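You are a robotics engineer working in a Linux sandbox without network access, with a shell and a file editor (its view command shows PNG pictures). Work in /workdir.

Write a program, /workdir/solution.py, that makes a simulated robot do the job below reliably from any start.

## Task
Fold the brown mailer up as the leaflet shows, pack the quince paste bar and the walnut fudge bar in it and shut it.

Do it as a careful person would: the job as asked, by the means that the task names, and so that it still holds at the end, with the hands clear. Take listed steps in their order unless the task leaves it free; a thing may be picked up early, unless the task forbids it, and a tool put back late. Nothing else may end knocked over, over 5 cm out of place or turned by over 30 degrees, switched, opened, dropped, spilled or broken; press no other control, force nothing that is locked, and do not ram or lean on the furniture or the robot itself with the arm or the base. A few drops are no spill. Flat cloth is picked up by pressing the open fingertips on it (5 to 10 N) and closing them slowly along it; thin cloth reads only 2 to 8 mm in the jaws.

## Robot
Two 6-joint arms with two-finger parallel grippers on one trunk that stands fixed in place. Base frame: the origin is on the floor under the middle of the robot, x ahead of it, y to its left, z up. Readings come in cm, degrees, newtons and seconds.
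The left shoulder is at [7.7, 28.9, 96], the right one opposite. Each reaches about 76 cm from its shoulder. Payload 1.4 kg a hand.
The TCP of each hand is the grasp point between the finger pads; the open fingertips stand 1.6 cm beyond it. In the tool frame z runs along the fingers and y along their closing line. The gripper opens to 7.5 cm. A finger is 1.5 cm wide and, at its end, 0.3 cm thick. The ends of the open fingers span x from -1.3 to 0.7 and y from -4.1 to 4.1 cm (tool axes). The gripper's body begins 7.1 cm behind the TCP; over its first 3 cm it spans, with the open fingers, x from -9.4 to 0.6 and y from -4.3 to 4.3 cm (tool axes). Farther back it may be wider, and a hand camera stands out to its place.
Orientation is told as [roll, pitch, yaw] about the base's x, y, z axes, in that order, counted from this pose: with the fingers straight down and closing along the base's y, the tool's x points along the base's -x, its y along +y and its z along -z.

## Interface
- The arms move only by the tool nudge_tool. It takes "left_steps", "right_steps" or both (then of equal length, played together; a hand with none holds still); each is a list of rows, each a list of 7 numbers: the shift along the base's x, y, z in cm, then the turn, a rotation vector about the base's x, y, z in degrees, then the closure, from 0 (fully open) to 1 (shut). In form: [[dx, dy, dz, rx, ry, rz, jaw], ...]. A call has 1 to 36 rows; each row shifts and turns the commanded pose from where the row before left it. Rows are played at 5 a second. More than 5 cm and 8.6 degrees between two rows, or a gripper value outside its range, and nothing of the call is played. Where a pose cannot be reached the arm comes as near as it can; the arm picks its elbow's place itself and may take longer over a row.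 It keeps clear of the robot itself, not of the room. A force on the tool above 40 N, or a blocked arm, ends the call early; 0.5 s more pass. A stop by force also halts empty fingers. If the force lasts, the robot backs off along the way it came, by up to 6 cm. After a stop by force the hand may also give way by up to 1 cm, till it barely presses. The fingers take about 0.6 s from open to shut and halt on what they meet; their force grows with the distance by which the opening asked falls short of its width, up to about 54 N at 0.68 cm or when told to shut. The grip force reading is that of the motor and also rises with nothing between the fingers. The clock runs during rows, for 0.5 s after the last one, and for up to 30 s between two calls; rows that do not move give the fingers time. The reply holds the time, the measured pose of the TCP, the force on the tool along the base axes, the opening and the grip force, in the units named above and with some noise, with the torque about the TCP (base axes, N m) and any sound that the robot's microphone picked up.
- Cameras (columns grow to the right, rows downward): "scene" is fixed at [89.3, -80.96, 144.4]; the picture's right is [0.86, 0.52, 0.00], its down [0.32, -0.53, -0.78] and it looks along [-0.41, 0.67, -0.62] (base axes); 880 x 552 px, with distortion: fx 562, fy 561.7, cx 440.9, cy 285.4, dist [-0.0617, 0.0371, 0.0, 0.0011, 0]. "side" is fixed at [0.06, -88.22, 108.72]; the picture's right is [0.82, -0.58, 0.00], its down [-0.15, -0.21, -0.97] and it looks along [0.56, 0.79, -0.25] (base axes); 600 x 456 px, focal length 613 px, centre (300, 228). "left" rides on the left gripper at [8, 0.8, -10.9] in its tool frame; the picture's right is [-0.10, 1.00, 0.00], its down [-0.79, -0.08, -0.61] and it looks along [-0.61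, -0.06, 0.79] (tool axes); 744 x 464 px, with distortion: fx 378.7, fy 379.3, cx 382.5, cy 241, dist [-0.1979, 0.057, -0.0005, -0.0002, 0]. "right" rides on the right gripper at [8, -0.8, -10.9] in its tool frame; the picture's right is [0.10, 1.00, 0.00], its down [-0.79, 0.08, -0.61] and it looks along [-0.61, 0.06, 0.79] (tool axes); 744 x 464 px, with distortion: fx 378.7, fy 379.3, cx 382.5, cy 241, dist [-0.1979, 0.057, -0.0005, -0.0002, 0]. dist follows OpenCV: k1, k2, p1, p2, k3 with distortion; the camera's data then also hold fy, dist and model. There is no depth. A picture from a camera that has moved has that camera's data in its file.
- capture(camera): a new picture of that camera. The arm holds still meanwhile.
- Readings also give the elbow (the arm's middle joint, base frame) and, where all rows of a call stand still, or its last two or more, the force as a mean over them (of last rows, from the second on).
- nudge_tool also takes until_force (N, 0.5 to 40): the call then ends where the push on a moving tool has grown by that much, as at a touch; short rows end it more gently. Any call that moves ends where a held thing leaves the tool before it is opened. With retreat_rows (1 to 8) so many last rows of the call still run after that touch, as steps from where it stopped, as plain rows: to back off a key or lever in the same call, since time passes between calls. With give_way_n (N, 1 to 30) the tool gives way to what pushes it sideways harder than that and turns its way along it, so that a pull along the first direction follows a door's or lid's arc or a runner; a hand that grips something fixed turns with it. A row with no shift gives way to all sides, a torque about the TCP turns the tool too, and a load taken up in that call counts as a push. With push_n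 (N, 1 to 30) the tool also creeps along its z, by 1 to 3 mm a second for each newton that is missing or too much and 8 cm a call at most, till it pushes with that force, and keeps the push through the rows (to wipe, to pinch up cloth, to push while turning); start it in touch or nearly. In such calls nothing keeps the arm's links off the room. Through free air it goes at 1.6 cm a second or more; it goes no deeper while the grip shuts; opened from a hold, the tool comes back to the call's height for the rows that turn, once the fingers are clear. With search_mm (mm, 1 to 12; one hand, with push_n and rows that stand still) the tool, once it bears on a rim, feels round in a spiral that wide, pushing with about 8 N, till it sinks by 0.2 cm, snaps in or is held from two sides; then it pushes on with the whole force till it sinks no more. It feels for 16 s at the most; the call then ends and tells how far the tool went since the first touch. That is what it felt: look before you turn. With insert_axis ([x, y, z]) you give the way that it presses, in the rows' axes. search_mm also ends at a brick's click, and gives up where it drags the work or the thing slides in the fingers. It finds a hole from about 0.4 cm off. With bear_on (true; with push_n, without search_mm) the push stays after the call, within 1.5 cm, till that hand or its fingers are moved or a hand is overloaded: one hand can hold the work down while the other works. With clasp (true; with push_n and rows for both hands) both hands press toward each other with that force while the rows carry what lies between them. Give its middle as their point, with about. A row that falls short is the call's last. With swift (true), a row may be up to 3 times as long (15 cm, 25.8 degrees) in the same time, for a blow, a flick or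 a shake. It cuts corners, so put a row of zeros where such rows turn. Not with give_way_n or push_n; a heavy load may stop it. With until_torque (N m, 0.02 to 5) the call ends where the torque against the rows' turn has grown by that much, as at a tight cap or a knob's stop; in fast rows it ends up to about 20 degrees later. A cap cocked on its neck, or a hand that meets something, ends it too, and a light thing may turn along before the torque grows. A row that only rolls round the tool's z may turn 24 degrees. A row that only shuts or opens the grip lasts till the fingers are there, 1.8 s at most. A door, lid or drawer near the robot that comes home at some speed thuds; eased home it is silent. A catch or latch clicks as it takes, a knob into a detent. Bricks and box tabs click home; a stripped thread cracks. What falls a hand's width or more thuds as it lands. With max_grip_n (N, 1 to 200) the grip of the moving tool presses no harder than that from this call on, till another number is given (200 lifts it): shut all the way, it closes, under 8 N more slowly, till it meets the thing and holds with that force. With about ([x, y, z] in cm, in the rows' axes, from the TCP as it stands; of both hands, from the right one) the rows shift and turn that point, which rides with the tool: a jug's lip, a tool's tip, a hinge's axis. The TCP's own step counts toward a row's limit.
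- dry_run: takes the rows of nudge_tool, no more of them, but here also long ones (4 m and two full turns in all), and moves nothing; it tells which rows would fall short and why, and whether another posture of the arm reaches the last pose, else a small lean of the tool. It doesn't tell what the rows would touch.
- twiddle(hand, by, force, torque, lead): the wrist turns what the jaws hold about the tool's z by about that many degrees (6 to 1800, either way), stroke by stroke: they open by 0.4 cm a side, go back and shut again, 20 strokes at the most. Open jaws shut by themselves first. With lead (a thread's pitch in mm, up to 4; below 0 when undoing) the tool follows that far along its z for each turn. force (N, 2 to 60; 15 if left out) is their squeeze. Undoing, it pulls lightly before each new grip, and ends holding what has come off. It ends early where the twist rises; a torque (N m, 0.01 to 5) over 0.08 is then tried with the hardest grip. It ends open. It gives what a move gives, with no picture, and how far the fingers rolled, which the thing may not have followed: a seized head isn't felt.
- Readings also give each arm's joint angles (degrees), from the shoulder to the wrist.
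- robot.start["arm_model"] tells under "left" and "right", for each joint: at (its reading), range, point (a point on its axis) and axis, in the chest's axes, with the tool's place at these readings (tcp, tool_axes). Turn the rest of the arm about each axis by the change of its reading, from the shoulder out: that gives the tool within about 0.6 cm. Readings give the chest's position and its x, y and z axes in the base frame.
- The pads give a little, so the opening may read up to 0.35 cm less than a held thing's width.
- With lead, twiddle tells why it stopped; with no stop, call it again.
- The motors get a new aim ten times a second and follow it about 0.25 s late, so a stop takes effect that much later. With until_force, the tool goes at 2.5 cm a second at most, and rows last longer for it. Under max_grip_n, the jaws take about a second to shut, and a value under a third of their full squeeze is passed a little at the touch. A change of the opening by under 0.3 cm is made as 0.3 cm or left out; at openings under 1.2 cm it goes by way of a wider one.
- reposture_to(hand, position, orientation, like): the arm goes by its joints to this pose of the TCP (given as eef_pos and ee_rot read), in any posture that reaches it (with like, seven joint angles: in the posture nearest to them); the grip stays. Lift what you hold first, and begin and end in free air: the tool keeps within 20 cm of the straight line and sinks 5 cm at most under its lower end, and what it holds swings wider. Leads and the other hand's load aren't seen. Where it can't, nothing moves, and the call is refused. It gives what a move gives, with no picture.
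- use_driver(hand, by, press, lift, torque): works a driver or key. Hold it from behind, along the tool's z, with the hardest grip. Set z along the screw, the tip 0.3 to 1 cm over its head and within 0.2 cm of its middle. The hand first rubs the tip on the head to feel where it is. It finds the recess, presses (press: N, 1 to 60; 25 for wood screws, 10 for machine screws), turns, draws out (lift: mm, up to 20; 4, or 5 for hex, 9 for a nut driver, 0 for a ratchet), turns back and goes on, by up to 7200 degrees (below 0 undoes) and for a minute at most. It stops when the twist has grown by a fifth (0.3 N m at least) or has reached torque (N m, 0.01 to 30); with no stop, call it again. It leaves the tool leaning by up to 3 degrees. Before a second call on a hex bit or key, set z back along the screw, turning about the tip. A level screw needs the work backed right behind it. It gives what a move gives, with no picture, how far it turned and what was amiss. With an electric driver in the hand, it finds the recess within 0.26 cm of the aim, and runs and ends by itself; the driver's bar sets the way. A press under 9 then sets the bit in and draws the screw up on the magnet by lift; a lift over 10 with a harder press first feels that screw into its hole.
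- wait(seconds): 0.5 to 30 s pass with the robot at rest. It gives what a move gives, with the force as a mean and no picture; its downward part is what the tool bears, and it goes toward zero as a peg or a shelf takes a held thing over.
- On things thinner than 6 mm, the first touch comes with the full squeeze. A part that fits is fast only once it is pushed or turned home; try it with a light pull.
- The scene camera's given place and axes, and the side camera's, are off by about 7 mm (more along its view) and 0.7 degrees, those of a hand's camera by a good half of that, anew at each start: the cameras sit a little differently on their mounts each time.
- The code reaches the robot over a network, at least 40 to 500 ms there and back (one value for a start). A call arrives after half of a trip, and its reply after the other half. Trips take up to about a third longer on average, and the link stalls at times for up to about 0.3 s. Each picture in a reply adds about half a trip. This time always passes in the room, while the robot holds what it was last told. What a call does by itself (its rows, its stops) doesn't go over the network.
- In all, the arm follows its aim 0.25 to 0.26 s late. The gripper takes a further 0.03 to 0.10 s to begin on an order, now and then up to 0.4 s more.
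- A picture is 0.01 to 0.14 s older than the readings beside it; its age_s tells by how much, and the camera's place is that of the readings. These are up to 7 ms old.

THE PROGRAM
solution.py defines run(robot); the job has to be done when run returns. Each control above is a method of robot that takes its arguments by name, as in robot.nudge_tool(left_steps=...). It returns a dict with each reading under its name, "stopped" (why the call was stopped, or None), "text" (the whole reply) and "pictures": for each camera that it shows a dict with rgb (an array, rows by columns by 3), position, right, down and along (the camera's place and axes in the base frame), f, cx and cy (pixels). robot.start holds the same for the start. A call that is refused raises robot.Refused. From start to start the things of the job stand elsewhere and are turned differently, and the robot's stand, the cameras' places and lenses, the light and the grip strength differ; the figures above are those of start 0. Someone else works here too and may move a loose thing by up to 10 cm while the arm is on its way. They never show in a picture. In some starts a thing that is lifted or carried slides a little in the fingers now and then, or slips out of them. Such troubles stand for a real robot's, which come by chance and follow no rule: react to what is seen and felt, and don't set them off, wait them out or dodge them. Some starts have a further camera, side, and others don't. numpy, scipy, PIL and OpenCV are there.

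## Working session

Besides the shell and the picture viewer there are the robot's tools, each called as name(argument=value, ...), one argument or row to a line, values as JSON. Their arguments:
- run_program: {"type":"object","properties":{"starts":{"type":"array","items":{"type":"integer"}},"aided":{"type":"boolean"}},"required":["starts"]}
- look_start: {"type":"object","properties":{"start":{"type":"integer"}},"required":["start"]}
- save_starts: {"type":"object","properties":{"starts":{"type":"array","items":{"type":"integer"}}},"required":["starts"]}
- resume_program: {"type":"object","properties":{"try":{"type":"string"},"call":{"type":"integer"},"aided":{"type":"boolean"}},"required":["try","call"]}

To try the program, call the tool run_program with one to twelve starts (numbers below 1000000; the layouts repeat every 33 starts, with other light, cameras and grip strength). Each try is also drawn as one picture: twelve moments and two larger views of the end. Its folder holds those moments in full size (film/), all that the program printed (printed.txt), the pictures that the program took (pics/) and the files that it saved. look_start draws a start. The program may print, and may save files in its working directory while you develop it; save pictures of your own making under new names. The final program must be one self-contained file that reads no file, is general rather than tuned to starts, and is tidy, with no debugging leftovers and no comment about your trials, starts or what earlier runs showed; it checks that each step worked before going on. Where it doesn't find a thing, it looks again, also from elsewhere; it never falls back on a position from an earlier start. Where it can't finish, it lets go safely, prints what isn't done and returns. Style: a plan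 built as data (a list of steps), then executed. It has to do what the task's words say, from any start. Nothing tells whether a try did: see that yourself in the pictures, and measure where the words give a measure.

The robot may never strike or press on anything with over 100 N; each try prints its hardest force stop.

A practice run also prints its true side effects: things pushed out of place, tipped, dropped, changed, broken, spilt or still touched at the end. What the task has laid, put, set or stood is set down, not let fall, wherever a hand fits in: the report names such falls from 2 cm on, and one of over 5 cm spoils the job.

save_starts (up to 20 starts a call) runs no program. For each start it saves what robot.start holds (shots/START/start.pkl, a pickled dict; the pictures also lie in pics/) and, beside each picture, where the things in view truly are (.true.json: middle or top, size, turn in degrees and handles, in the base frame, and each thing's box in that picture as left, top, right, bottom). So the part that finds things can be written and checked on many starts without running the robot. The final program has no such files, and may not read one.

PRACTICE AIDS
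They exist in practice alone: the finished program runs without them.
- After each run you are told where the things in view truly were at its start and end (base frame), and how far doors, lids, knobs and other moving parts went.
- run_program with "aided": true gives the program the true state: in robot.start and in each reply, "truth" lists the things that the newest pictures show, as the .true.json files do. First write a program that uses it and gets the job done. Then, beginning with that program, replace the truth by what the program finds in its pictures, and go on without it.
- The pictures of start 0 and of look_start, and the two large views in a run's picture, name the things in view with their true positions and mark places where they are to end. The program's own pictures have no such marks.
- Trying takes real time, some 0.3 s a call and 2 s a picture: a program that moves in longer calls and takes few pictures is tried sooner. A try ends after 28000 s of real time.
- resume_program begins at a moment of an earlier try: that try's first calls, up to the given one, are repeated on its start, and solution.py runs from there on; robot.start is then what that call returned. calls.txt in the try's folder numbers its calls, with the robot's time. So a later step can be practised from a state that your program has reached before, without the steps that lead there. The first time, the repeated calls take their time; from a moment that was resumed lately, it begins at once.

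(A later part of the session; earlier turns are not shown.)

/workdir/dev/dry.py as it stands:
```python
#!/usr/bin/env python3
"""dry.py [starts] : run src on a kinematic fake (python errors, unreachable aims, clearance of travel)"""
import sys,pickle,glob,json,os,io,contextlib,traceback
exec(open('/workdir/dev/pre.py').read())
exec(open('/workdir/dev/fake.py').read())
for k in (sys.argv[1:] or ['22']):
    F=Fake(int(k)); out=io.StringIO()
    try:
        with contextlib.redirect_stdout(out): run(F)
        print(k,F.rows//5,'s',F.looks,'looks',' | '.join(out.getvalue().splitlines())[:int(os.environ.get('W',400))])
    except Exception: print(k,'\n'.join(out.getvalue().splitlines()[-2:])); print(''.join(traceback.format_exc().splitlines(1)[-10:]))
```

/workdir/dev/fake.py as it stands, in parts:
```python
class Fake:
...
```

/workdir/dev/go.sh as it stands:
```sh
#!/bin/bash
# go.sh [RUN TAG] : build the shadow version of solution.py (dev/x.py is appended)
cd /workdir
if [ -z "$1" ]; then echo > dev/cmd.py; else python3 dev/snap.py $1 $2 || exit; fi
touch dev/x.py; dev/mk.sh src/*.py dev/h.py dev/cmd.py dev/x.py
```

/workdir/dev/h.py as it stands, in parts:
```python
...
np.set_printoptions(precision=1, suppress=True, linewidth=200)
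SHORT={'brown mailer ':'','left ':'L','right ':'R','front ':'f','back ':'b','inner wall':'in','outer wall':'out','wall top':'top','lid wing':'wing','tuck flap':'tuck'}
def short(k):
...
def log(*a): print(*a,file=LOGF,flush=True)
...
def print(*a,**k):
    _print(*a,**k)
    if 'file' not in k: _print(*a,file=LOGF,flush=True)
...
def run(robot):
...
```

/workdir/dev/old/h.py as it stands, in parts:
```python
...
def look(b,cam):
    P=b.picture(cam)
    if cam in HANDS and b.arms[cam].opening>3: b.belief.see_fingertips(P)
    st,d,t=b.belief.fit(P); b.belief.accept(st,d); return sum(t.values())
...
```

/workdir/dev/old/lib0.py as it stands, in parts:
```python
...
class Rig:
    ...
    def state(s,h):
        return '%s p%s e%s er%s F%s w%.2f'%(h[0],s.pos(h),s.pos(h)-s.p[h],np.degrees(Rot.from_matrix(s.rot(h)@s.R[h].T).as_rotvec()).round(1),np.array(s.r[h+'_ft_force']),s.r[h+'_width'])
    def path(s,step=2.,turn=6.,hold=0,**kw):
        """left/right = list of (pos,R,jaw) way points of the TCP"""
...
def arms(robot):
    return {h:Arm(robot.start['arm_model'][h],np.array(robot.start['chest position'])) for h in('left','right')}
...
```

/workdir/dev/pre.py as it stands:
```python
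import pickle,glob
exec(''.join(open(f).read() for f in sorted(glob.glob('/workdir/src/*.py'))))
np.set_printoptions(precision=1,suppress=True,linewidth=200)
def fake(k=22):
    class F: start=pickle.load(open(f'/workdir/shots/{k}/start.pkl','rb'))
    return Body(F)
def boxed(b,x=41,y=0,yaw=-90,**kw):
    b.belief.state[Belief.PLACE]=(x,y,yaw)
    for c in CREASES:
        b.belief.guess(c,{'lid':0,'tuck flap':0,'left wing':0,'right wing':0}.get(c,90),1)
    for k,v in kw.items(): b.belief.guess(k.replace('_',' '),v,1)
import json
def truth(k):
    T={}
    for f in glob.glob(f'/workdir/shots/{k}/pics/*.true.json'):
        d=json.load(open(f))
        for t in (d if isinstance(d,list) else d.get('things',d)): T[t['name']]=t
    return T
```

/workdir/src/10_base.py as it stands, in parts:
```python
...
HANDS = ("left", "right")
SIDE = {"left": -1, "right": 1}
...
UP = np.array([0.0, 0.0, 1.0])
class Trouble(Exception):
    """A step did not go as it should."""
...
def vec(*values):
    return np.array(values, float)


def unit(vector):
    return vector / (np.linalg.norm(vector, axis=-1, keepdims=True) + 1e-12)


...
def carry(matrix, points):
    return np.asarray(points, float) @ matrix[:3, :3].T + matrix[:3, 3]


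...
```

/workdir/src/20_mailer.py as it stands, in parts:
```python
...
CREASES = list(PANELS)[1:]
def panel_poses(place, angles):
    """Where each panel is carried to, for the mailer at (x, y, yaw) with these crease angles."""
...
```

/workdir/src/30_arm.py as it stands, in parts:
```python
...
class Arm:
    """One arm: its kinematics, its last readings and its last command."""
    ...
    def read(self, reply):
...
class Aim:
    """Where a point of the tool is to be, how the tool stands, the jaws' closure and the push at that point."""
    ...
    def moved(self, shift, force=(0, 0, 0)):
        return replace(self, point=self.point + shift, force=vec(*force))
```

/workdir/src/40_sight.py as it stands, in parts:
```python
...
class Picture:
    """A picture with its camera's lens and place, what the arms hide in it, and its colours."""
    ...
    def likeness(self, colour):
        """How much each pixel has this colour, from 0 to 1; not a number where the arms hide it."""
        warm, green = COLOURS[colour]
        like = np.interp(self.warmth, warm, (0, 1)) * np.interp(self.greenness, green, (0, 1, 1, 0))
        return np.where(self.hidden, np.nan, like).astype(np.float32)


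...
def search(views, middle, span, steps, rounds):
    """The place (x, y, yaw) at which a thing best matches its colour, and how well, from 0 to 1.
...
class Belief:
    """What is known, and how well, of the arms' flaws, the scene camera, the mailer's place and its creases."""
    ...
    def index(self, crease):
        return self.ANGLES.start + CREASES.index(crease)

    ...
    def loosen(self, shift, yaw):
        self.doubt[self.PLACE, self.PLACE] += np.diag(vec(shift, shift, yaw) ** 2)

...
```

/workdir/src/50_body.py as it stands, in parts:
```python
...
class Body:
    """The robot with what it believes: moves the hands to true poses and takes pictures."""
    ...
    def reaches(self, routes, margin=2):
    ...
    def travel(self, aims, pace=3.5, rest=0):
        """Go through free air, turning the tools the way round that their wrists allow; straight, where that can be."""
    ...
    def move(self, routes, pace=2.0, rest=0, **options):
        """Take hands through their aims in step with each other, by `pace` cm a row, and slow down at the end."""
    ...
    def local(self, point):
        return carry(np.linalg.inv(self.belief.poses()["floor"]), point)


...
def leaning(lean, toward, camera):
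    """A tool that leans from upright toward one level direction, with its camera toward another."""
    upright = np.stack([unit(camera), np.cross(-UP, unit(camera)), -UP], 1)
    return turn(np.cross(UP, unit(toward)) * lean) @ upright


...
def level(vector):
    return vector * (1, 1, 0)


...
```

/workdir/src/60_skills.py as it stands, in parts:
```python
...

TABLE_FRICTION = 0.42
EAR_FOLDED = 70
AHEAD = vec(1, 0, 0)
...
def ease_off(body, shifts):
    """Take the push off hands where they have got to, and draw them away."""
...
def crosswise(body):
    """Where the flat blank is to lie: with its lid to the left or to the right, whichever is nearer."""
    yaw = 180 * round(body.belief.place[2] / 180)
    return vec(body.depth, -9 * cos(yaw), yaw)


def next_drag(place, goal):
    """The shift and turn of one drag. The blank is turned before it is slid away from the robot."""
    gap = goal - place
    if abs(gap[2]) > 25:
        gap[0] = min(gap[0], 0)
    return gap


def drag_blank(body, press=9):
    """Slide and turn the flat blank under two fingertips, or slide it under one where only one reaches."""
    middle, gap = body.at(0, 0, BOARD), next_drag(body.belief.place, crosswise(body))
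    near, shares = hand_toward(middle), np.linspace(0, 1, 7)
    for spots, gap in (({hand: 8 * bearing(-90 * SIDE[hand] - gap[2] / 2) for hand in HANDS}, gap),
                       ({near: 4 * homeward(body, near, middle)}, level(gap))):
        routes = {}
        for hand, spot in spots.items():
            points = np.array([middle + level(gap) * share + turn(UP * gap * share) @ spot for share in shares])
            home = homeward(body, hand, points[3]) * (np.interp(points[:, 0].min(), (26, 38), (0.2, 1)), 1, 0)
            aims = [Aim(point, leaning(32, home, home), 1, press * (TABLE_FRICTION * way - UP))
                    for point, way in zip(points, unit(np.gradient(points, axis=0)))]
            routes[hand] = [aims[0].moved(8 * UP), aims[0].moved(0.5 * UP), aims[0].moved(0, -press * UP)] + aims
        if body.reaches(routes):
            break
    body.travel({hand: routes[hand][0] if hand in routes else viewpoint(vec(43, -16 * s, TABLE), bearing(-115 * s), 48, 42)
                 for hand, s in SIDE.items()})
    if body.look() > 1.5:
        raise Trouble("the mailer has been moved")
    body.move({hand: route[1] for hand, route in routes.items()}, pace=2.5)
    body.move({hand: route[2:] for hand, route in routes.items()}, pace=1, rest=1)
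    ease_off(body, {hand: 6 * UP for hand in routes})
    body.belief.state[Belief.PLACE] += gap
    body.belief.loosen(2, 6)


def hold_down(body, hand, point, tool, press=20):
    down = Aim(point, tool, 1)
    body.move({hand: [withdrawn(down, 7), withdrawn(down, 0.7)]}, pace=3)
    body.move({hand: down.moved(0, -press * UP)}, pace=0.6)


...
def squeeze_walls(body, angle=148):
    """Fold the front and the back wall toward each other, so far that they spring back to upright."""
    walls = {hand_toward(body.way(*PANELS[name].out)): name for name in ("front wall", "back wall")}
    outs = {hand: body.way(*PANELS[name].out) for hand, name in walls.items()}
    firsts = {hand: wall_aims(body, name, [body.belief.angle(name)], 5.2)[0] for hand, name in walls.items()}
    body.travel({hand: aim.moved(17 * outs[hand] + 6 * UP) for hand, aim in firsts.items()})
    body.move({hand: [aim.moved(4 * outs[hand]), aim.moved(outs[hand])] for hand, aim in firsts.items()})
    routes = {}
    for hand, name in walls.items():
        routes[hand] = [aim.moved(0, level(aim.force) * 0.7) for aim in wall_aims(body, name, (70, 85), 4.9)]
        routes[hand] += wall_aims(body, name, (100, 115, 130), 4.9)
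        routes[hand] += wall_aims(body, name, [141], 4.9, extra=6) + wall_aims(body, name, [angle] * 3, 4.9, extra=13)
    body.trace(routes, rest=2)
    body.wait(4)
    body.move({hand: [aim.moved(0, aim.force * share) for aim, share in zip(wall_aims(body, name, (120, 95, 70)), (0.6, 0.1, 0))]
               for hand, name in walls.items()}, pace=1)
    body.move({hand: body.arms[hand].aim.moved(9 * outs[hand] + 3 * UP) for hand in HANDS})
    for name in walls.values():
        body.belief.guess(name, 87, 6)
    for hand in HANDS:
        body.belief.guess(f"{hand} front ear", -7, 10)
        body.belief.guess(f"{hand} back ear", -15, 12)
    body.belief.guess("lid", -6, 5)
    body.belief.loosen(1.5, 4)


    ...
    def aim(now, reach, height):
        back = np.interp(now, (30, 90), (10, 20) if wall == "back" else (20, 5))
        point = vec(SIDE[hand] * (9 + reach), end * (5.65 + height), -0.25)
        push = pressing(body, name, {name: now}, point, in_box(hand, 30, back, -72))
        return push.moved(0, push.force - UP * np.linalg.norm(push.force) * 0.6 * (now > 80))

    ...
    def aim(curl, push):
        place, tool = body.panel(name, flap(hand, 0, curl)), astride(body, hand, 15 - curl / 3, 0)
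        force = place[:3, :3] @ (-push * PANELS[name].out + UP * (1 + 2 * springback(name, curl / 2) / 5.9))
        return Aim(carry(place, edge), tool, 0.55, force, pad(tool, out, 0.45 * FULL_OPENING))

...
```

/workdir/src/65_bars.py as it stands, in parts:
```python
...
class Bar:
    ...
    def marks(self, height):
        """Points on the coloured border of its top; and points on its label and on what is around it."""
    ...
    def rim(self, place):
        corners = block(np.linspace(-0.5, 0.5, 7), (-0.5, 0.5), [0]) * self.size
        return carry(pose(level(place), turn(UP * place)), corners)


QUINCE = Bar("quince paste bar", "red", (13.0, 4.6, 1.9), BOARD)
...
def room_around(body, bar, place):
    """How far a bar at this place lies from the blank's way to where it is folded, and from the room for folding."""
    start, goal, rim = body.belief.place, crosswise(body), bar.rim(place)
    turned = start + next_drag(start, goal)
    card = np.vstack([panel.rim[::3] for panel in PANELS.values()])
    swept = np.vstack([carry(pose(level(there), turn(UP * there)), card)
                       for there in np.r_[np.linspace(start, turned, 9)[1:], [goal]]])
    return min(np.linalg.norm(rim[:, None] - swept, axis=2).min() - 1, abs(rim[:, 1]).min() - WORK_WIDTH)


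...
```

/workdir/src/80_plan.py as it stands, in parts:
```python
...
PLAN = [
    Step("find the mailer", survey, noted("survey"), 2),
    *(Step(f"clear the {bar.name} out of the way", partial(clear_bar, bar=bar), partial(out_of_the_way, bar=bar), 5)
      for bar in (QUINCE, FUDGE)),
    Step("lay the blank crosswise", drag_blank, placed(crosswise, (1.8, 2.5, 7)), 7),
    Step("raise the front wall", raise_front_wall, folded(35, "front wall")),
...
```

View /workdir/view/s.jpg

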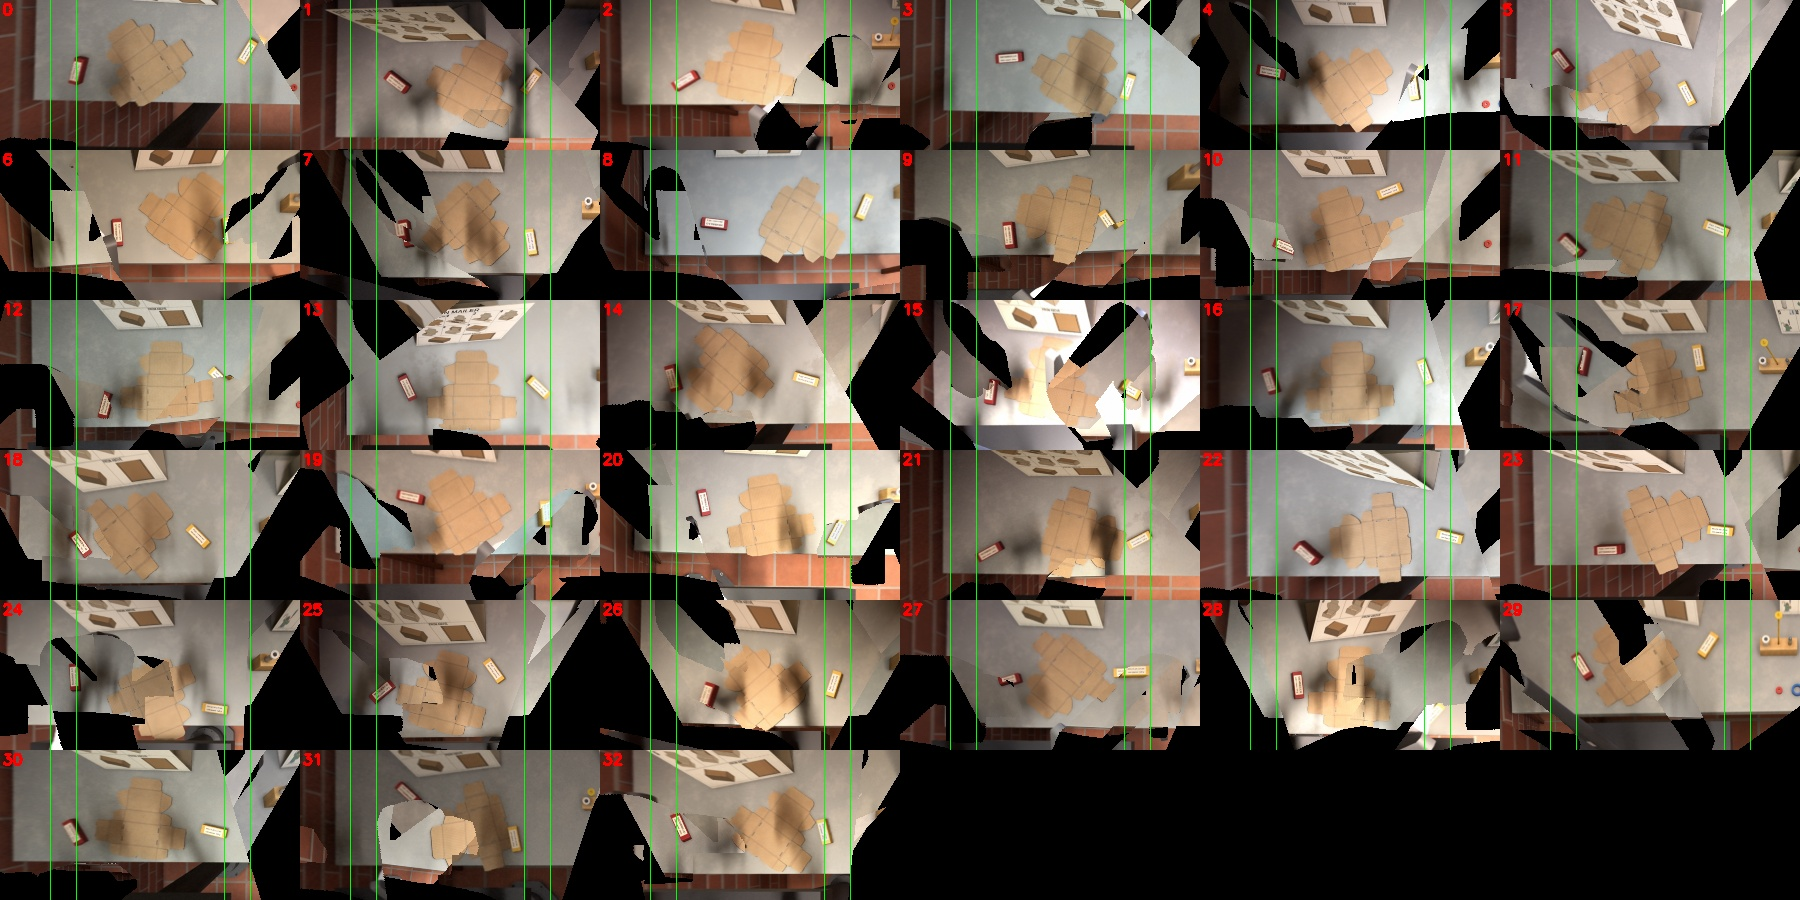

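```bash
cd /workdir; ls runs/057_start13/pics/*.png | xargs -n1 basename | tr '\n' ' '; cat > dev/pic.py <<'EOF'
#!/usr/bin/env python3
"""pic.py RUN_START pattern[,pattern] [cols] [width] -> view/s.jpg (patterns: names in pics/ or film/)"""
import sys,glob,cv2,numpy as np,os
r,k=sys.argv[1].split('_'); run=f'/workdir/runs/{int(r):03d}_start{k}'
fs=[f for p in sys.argv[2].split(',') for f in sorted(glob.glob(f'{run}/pics/{p}*.png') if not p.startswith('f') else glob.glob(f'{run}/film/{p[1:]}*.png'))]
cols=int(sys.argv[3]) if len(sys.argv)>3 else 2; W=int(sys.argv[4]) if len(sys.argv)>4 else 700; H=int(W*.627); ims=[]
for f in fs:
    im=cv2.imread(f); s=min(W/im.shape[1],H/im.shape[0]); im=cv2.resize(im,None,fx=s,fy=s,interpolation=cv2.INTER_AREA)[:H,:W]
    c=np.zeros((H,W,3),np.uint8); c[:im.shape[0],:im.shape[1]]=im; cv2.putText(c,os.path.basename(f)[:-4],(5,18),0,.55,(0,255,0),2); ims.append(c)
while len(ims)%cols: ims.append(ims[0]*0)
cv2.imwrite('/workdir/view/s.jpg',np.vstack([np.hstack(ims[i:i+cols]) for i in range(0,len(ims),cols)]),[1,88]); print(len(fs))
EOF
python3 dev/pic.py 57_13 f06,f07,f08,f09; grep -a "EXTRA" runs/057_start13/log.txt | head -3; python3 - <<'EOF'
import pickle
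P,F=pickle.load(open('/workdir/runs/057_start13/looks.pkl','rb'))
for p in P:
    if p['call'] in (51,67): print({h:a['joints'].round() for h,a in p['arms'].items()}, p['arms']['right']['limits'])
EOF
```

```text
000_left.png 000_right.png 000_scene.png 000_side.png 002_scene.png 003_left.png 004_right.png 007_left.png 008_right.png 010_left.png 011_right.png 014_left.png 015_right.png 018_left.png 019_right.png 021_left.png 022_right.png 025_scene.png 026_left.png 027_right.png 030_left.png 042_scene.png 043_left.png 044_right.png 047_right.png 059_scene.png 060_left.png 061_right.png 063_scene.png 064_left.png 065_right.png 078_scene.png 079_left.png 080_right.png 082_scene.png 083_left.png 084_right.png 096_scene.png 097_left.png 098_right.png 100_scene.png 101_left.png 102_right.png 114_scene.png 115_left.png 116_right.png 118_scene.png 119_left.png 120_right.png 131_scene.png 132_left.png 133_right.png 135_scene.png 136_left.png 137_right.png 143_scene.png 144_left.png 145_right.png 4
  EXTRA 55 nudge_tool {'stopped in row 10 (right hand)': 'the force on the tool passed its limit at 40 N (the readings are from after the stop); the commanded pose is now the measured one'} stopped in row 10 (right hand): the force on the tool passed its limit at 40 N (the readings are from after the stop); the commanded pose is now the measured one
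  EXTRA 71 nudge_tool {'stopped in row 15 (right hand)': 'the force on the tool passed its limit at 40 N (the readings are from after the stop); the commanded pose is now the measured one'} stopped in row 15 (right hand): the force on the tool passed its limit at 40 N (the readings are from after the stop); the commanded pose is now the measured one
  EXTRA 87 nudge_tool {'stopped in row 11 (right hand)': 'the force on the tool passed its limit at 40 N (the readings are from after the stop); the commanded pose is now the measured one'} stopped in row 11 (right hand): the force on the tool passed its limit at 40 N (the readings are from after the stop); the commanded pose is now the measured one
{'left': array([ 44.,  33.,  98.,  24.,  73., -33.]), 'right': array([ 26., -10., 152.,  14.,  68., -36.])} [[-148.  -88.    2.  -88.    2. -118.]
 [ 173.  118.  175.   88.  178.  118.]]
{'left': array([ 43.,  33.,  98.,  24.,  73., -32.]), 'right': array([ 26., -10., 151.,  15.,  68., -35.])} [[-148.  -88.    2.  -88.    2. -118.]
 [ 173.  118.  175.   88.  178.  118.]]
```

View /workdir/view/s.jpg

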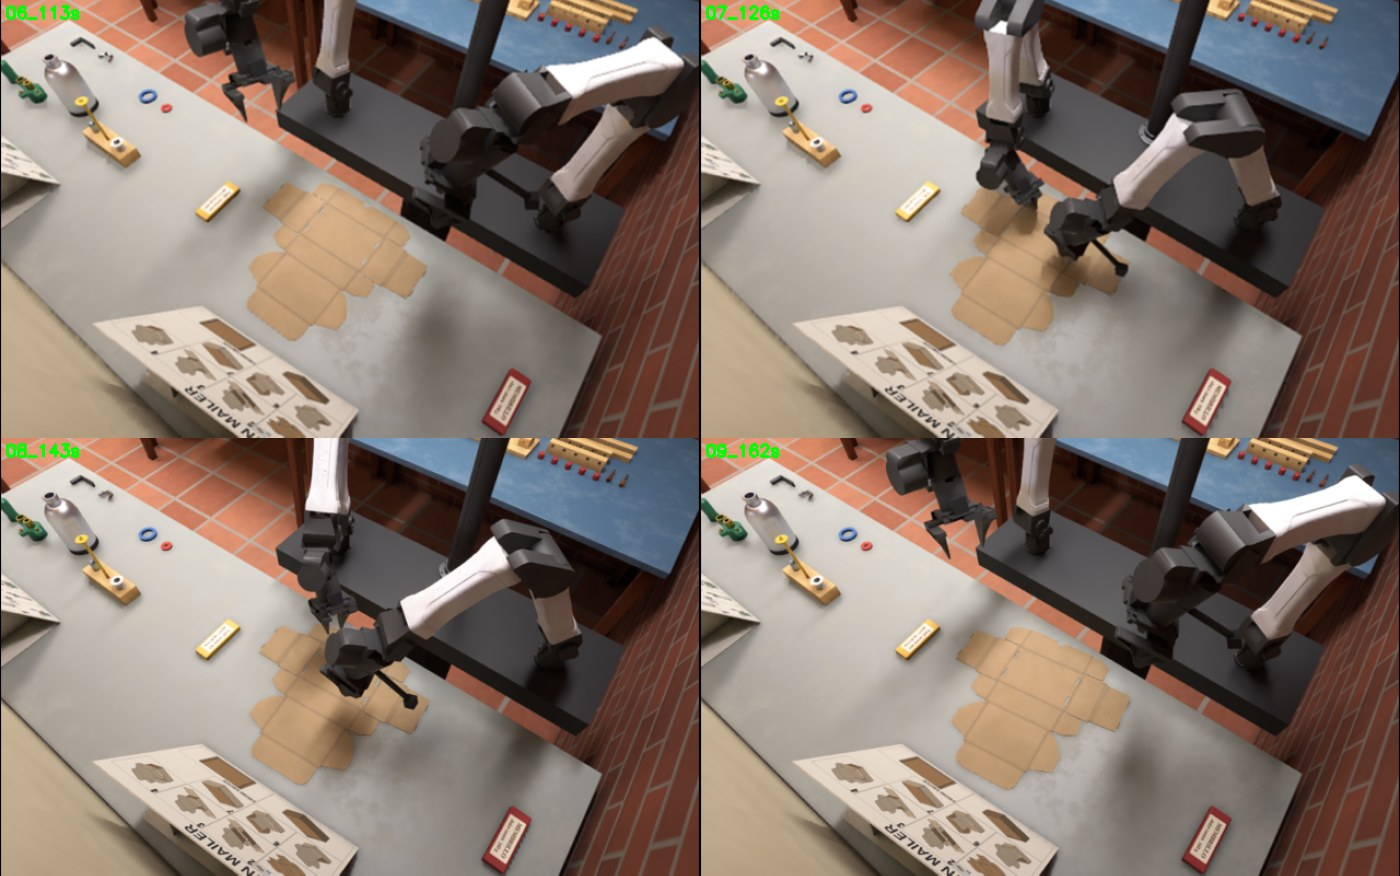

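```bash
cd /workdir; grep -l "drag" dev/old/*.py
```

```text
dev/old/e5.py
```

```bash
cd /workdir
python3 - <<'EOF'
p='/workdir/src/60_skills.py'; s=open(p).read()
old=s[s.index("def next_drag("):s.index("def hold_down(")]
new='''def slide_routes(place, motion, nooks, lean):
    """The aims of two fingertips that stand on the table and carry the flat blank along between two of its nooks."""
    floors = [panel_poses(place + motion * share, [])["floor"] for share in np.linspace(0, 1, 7)]
    points = np.array([carry(floor, [(u, v, 0) for u, v in nooks]) for floor in floors])
    routes = {}
    for hand, own, other in zip(HANDS, points.swapaxes(0, 1), points.swapaxes(0, 1)[::-1]):
        inwards, ways = unit(other - own), unit(np.gradient(own, axis=0))
        backs = np.cross(UP, inwards) * SIDE[hand]
        aims = [Aim(point, leaning(np.interp(point[0], (28, 56), (3, lean)), back, back), 1,
                    2.5 * inward + 1.2 * (way - UP), HEEL) for point, inward, way, back in zip(own, inwards, ways, backs)]
        routes[hand] = [aims[0].moved(-2 * inwards[0] + 7 * UP), aims[0].moved(-1.5 * inwards[0] + 0.7 * UP),
                        aims[0].moved(-1.2 * inwards[0], -1.5 * UP), aims[0].moved(0, 2.5 * inwards[0] - 1.2 * UP)] + aims
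    return routes


def slide_blank(body):
    """Take the flat blank between two fingertips, and slide and turn it as far toward its place as they reach."""
    place = body.belief.place.copy()
    gap = crosswise(body) - place

    def skew(routes):
        """How far the fingertips stand behind one another, at the worst; too near the robot counts as well."""
        left, right = (np.array([aim.point for aim in routes[hand]]) for hand in HANDS)
        return max(-unit(right - left)[:, 1].min() * -1, 0) if False else (
            np.degrees(np.arccos(unit(left - right)[:, 1].min())) + 8 * max(0, 29 - min(left[:, 0].min(), right[:, 0].min())))

    for share, lean in product((1, 0.8, 0.6, 0.4, 0.2), (15, 30)):
        choices = sorted((slide_routes(place, gap * share, nooks, lean) for nooks in NOOKS), key=skew)
        routes = next((routes for routes in choices if skew(routes) < 48 and body.reaches(routes)), None)
        if routes:
            break
    else:
        raise Trouble("the mailer is out of reach")
    body.travel({hand: route[0] for hand, route in routes.items()})
    if body.look() > 1:
        raise Trouble("the mailer has been moved")
    body.move({hand: route[1] for hand, route in routes.items()}, pace=2.5)
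    body.move({hand: route[2:4] for hand, route in routes.items()}, pace=0.6, rest=1)
    body.trace({hand: route[4:] for hand, route in routes.items()}, pace=1)
    ease_off(body, {hand: 6 * UP - level(route[-1].force) / 4 for hand, route in routes.items()})
    body.belief.state[Belief.PLACE] += gap * share
    body.belief.loosen(1.5, 5)


'''
s=s.replace(old,new).replace('''TABLE_FRICTION = 0.42
''','''HEEL = vec(0.7, 0, 1.6)         # the corner of a fingertip on the camera's side
# Pairs of places on the blank's rim between which two fingertips can hold it, in both orders and on both halves.
NOOKS = [[(s * u, v) for u, v in pair[::order]] for s, order, pair in product((1, -1), (1, -1), (
    [(14.6, 6.2), (-14.6, -6.2)], [(10.3, 12.2), (-10.3, 12.2)], [(10.3, 12.2), (-14.6, -6.2)],
    [(8.2, 22.6), (-14.6, -6.2)], [(8.2, 22.6), (2.5, -12.2)], [(3, 28.6), (3, -12.2)]))]
''')
s=s.replace('''max(-unit(right - left)[:, 1].min() * -1, 0) if False else (
            np.degrees(np.arccos(unit(left - right)[:, 1].min())) + 8 * max(0, 29 - min(left[:, 0].min(), right[:, 0].min())))''','''np.degrees(np.arccos(unit(left - right)[:, 1].min())) + 8 * max(0, 29 - np.r_[left, right][:, 0].min())''')
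s=s.replace("aim.moved(17 * outs[hand] + 6 * UP) for hand, aim in firsts.items()})","aim.moved((17 if walls[hand] == \"back wall\" else 8) * outs[hand] + 6 * UP)\n                 for hand, aim in firsts.items()})")
open(p,'w').write(s)
p='/workdir/src/65_bars.py'; s=open(p).read()
s=s.replace('''    start, goal, rim = body.belief.place, crosswise(body), bar.rim(place)
    turned = start + next_drag(start, goal)
''','''    rim = bar.rim(place)
''').replace("for there in np.r_[np.linspace(start, turned, 9)[1:], [goal]]])","for there in np.linspace(body.belief.place, crosswise(body), 9)])")
open(p,'w').write(s)
p='/workdir/src/80_plan.py'; s=open(p).read()
s=s.replace("drag_blank","slide_blank"); open(p,'w').write(s)
EOF
cat > dev/t_drag.py <<'EOF'
import sys,os,io,contextlib
exec(open('/workdir/dev/pre.py').read()); exec(open('/workdir/dev/fake.py').read())
_t=Body.trace
def trace(b,routes,**k):
    if F.drag: print('  ',b.belief.place.round(),*['%s %s->%s'%(b.local(r[0].point)[:2].round(),r[0].point[:2].round(),r[-1].point[:2].round()) for r in routes.values()],file=sys.stderr,end='')
    return _t(b,routes,**k)
Body.trace=trace
PLAN[:]=PLAN[:4]
_co=carry_out
def carry_out(b,st): F.drag=st.action is slide_blank; return _co(b,st)
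for k in sys.argv[1:]:
    F=Fake(int(k)); print('\n',k,file=sys.stderr,end=''); o=io.StringIO()
    with contextlib.redirect_stdout(o): run(F)
    if 'lay the' in o.getvalue(): print(o.getvalue()[:100],file=sys.stderr)
EOF
python3 dev/t_drag.py $(seq 0 32) 2>&1 | sed 's/\.//g; s/\[ */[/g; s/  */ /g'
```

```text
 0 [47 -1 -54] [-8 23] [61 19]->[35 14] [15 -6] [51 -16]->[58 -15]
 1 [39 -9 -118] [-15 -6] [40 7]->[53 15] [8 23] [55 -27]->[30 -14]
 2 [45 -0 -101] [-15 -6] [42 15]->[55 17] [10 12] [55 -13]->[36 -7] [43 7 -164] [2 -12] [37 18]->[40 21] [8 23] [41 -17]->[34 -14]
 3 [42 -12 -119] [-15 -6] [43 3]->[53 15] [8 23] [57 -30]->[31 -14]
 4 [39 6 -145] [2 -12] [30 15]->[36 21] [8 23] [45 -17]->[30 -14]
 5 [46 19 122] [15 -6] [43 34]->[28 15] [-8 23] [31 -0]->[51 -14]
 6 [46 -15 -125] [-15 -6] [49 1]->[57 15] [8 23] [59 -34]->[34 -14]
 7 [51 -7 133] [15 -6] [46 8]->[28 15] [-8 23] [40 -28]->[51 -14]
 8 [50 -20 150] [15 -6] [40 -8]->[28 15] [-8 23] [46 -44]->[51 -14]
 9 [50 -11 -13] [-8 23] [47 12]->[35 14] [-2 -12] [45 -23]->[40 -21]
 10 [41 0 -73] [-8 23] [60 14]->[30 14] [15 -6] [39 -16]->[53 -15]
 11 [44 3 -20] [-8 23] [44 27]->[33 14] [-3 -12] [38 -7]->[39 -21]
 12 [37 -9 -91] [-15 -6] [31 6]->[50 16] [10 12] [49 -19]->[32 -9] [38 5 -162] [2 -12] [32 16]->[36 21] [8 23] [37 -19]->[30 -14]
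 13 [32 -10 -90] [-10 12] [44 1]->[38 6] [10 12] [44 -20]->[50 -11] [34 -9 -54] [-8 23] [48 10]->[30 14] [15 -6] [38 -25]->[53 -15]
 14 [54 6 48] [8 23] [42 27]->[51 14] [-15 -6] [49 -9]->[28 -15]
 15 [36 -0 -100] [-15 -6] [32 15]->[53 15] [8 23] [57 -12]->[30 -14]
 16 [36 1 -87] [-10 12] [48 12]->[31 8] [15 -6] [31 -14]->[50 -17] [38 -7 -17] [-8 23] [37 17]->[30 14] [-2 -12] [32 -18]->[36 -21]
 17 [40 -5 -78] [-8 23] [60 8]->[30 14] [15 -6] [36 -20]->[53 -15]
 18 [39 13 -140] [2 -12] [30 21]->[36 21] [8 23] [48 -9]->[30 -14]
 19 [48 -9 -59] [-8 23] [63 10]->[35 14] [15 -6] [50 -25]->[58 -15]
 20 [44 -12 -80] [-10 12] [55 0]->[35 5] [15 -6] [41 -27]->[54 -20] [42 -10 -16] [-8 23] [40 14]->[33 14] [-2 -12] [36 -21]->[39 -21]
 21 [44 -11 165] [-2 -12] [50 1]->[44 21] [-8 23] [46 -35]->[49 -14]
 22 [42 -18 6] [3 29] [42 11]->[42 20] [3 -12] [46 -30]->[42 -21]
 23 [45 -1 -159] [2 -12] [38 9]->[40 21] [8 23] [46 -25]->[34 -14]
 24 [41 0 112] [15 -6] [41 16]->[29 18] [-10 12] [34 -14]->[43 -10] [39 5 153] [-2 -12] [47 15]->[41 21] [-8 23] [36 -18]->[46 -14]
 25 [32 4 -105] [-15 -6] [30 19]->[53 15] [8 23] [52 -10]->[30 -14]
 26 [37 -11 -50] [-8 23] [49 10]->[30 14] [15 -6] [41 -26]->[53 -15]
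 27 [53 -11 51] [8 23] [41 10]->[51 14] [-15 -6] [49 -26]->[28 -15]
 28 [32 1 -91] [-10 12] [45 11]->[51 5] [10 12] [45 -10]->[38 -11] [35 4 -127] [-15 -6] [38 20]->[53 15] [8 23] [48 -16]->[30 -14]
 29 [47 4 -55] [-8 23] [61 24]->[35 14] [15 -6] [51 -11]->[58 -15]
 30 [42 5 -96] [-15 -6] [37 20]->[51 18] [10 12] [53 -7]->[33 -7] [39 8 -163] [2 -12] [33 19]->[36 21] [8 23] [38 -16]->[30 -14]
 31 [47 -17 15] [8 23] [49 7]->[51 14] [2 -12] [53 -28]->[46 -21]
 32 [40 -8 -126] [-15 -6] [44 7]->[53 15] [8 23] [54 -28]->[30 -14]
```

```bash
cd /workdir; cat > dev/rep.py <<'EOF'
exec(open('/workdir/dev/pre.py').read())
import os
class Run:
    def __init__(s,name):
        r,k=name.split('_'); s.dir=f'/workdir/runs/{int(r):03d}_start{k}'; s.k=int(k)
        s.pics,s.fits=pickle.load(open(s.dir+'/looks.pkl','rb'))
        s.files=sorted((f for f in glob.glob(s.dir+'/pics/*.png') if not os.path.basename(f).startswith('000')),key=lambda f:int(os.path.basename(f).split('_')[0]))[-len(s.pics):]
    def belief(s,i,data=None):
        p=s.pics[i]; arms={}
        for h,d in p['arms'].items():
            a=Arm.__new__(Arm); vars(a).update(d); arms[h]=a
        B=Belief(arms); B.state=p['state'].copy()
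        if data: vars(B).update({k:(v.copy() if hasattr(v,'copy') else v) for k,v in data.items()})
        return B
    def rgb(s,i): return cv2.imread(s.files[i])[...,::-1]
    def picture(s,i):
        P=Picture(s.pics[i]['camera'],dict(s.pics[i]['shot'],rgb=s.rgb(i)),s.belief(i)); P.rgb=s.rgb(i); P.truth=s.pics[i]['truth']; return P
    def fit(s,n):
        f=s.fits[n]; return s.belief(f['pics'][0],f['belief']),[s.picture(i) for i in f['pics']]
def true_state(T):
    m=T['brown mailer']; return np.r_[m['centre'][:2],m['yaw']],np.array([T.get('brown mailer '+c.replace('wing','lid wing'),{'now':0})['now'] for c in CREASES])
def sheet(ims,cols=2,W=700,name='/workdir/view/s.jpg'):
    H=int(W*.627); out=[]
    for im in ims:
        if im.ndim==2: im=np.stack([im]*3,-1)
        s=min(W/im.shape[1],H/im.shape[0]); im=cv2.resize(np.ascontiguousarray(im.astype(np.uint8)),None,fx=s,fy=s,interpolation=cv2.INTER_AREA if s<1 else cv2.INTER_CUBIC)[:H,:W]
        c=np.zeros((H,W,3),np.uint8); c[:im.shape[0],:im.shape[1]]=im; out.append(c)
    while len(out)%cols: out.append(out[0]*0)
    cv2.imwrite(name,np.vstack([np.hstack(out[i:i+cols]) for i in range(0,len(out),cols)])[...,::-1],[1,88])
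def grey(like): return np.nan_to_num(like,nan=.3)*255
EOF
python3 - <<'EOF'
exec(open('/workdir/dev/rep.py').read())
R=Run('57_8'); ims=[]
for i in (13,14,17,20):
    P=R.picture(i); ims+=[P.rgb,grey(P.likeness('red'))]
sheet(ims,4,480)
for ids in ([13,14,15],[16,17,18],[19,20,21],[82]):
    ps=[R.picture(i) for i in ids]; views=[(p,p.likeness('red'),*QUINCE.marks(0)) for p in ps]
    print(search(views,vec(46,0,0),(26,60,90),(1,1,12),5),search(views,vec(48,17.8,82),(2,2,12),(1,1,12),5),[search([v],vec(48,17.8,82),(2,2,12),(1,1,12),5) for v in views])
EOF
```

```text
(array([ 38.3,  43.6, -27. ]), np.float64(0.35398231143445036)) (array([47.5, 17.2, 83.5]), np.float64(0.3650420308758196)) [(array([46.7, 18. , 78.2]), np.float64(0.6834054031877927)), (array([45.1, 14.9, 58.8]), np.float64(0.0)), (array([47.7, 15. , 78.2]), np.float64(0.34087590225364856))]
(array([47.1, 18.8, 83.2]), np.float64(0.43991514391201275)) (array([47.1, 18.8, 83.5]), np.float64(0.4608090005864919)) [(array([46.9, 17.7, 83.5]), np.float64(0.7246376897977747)), (array([46.9, 19.1, 82.8]), np.float64(0.7246376897977747)), (array([46.8, 15.9, 85.8]), np.float64(0.5687102505633084))]
(array([24.6, 32.3, -2.2]), np.float64(0.5698035595473362)) (array([47.2, 18.2, 82. ]), np.float64(0.5649620064552999)) [(array([46.5, 17.9, 90.2]), np.float64(0.7266784045264824)), (array([46.5, 18.7, 85. ]), np.float64(0.7246376897977747)), (array([47. , 17. , 81.2]), np.float64(0.5494638629581619))]
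(array([47.3, 18.5, 82.5]), np.float64(0.8503900144411171)) (array([47.3, 18.6, 82.8]), np.float64(0.8621289419091267)) [(array([47.3, 18.6, 82.8]), np.float64(0.8621289419091267))]
```

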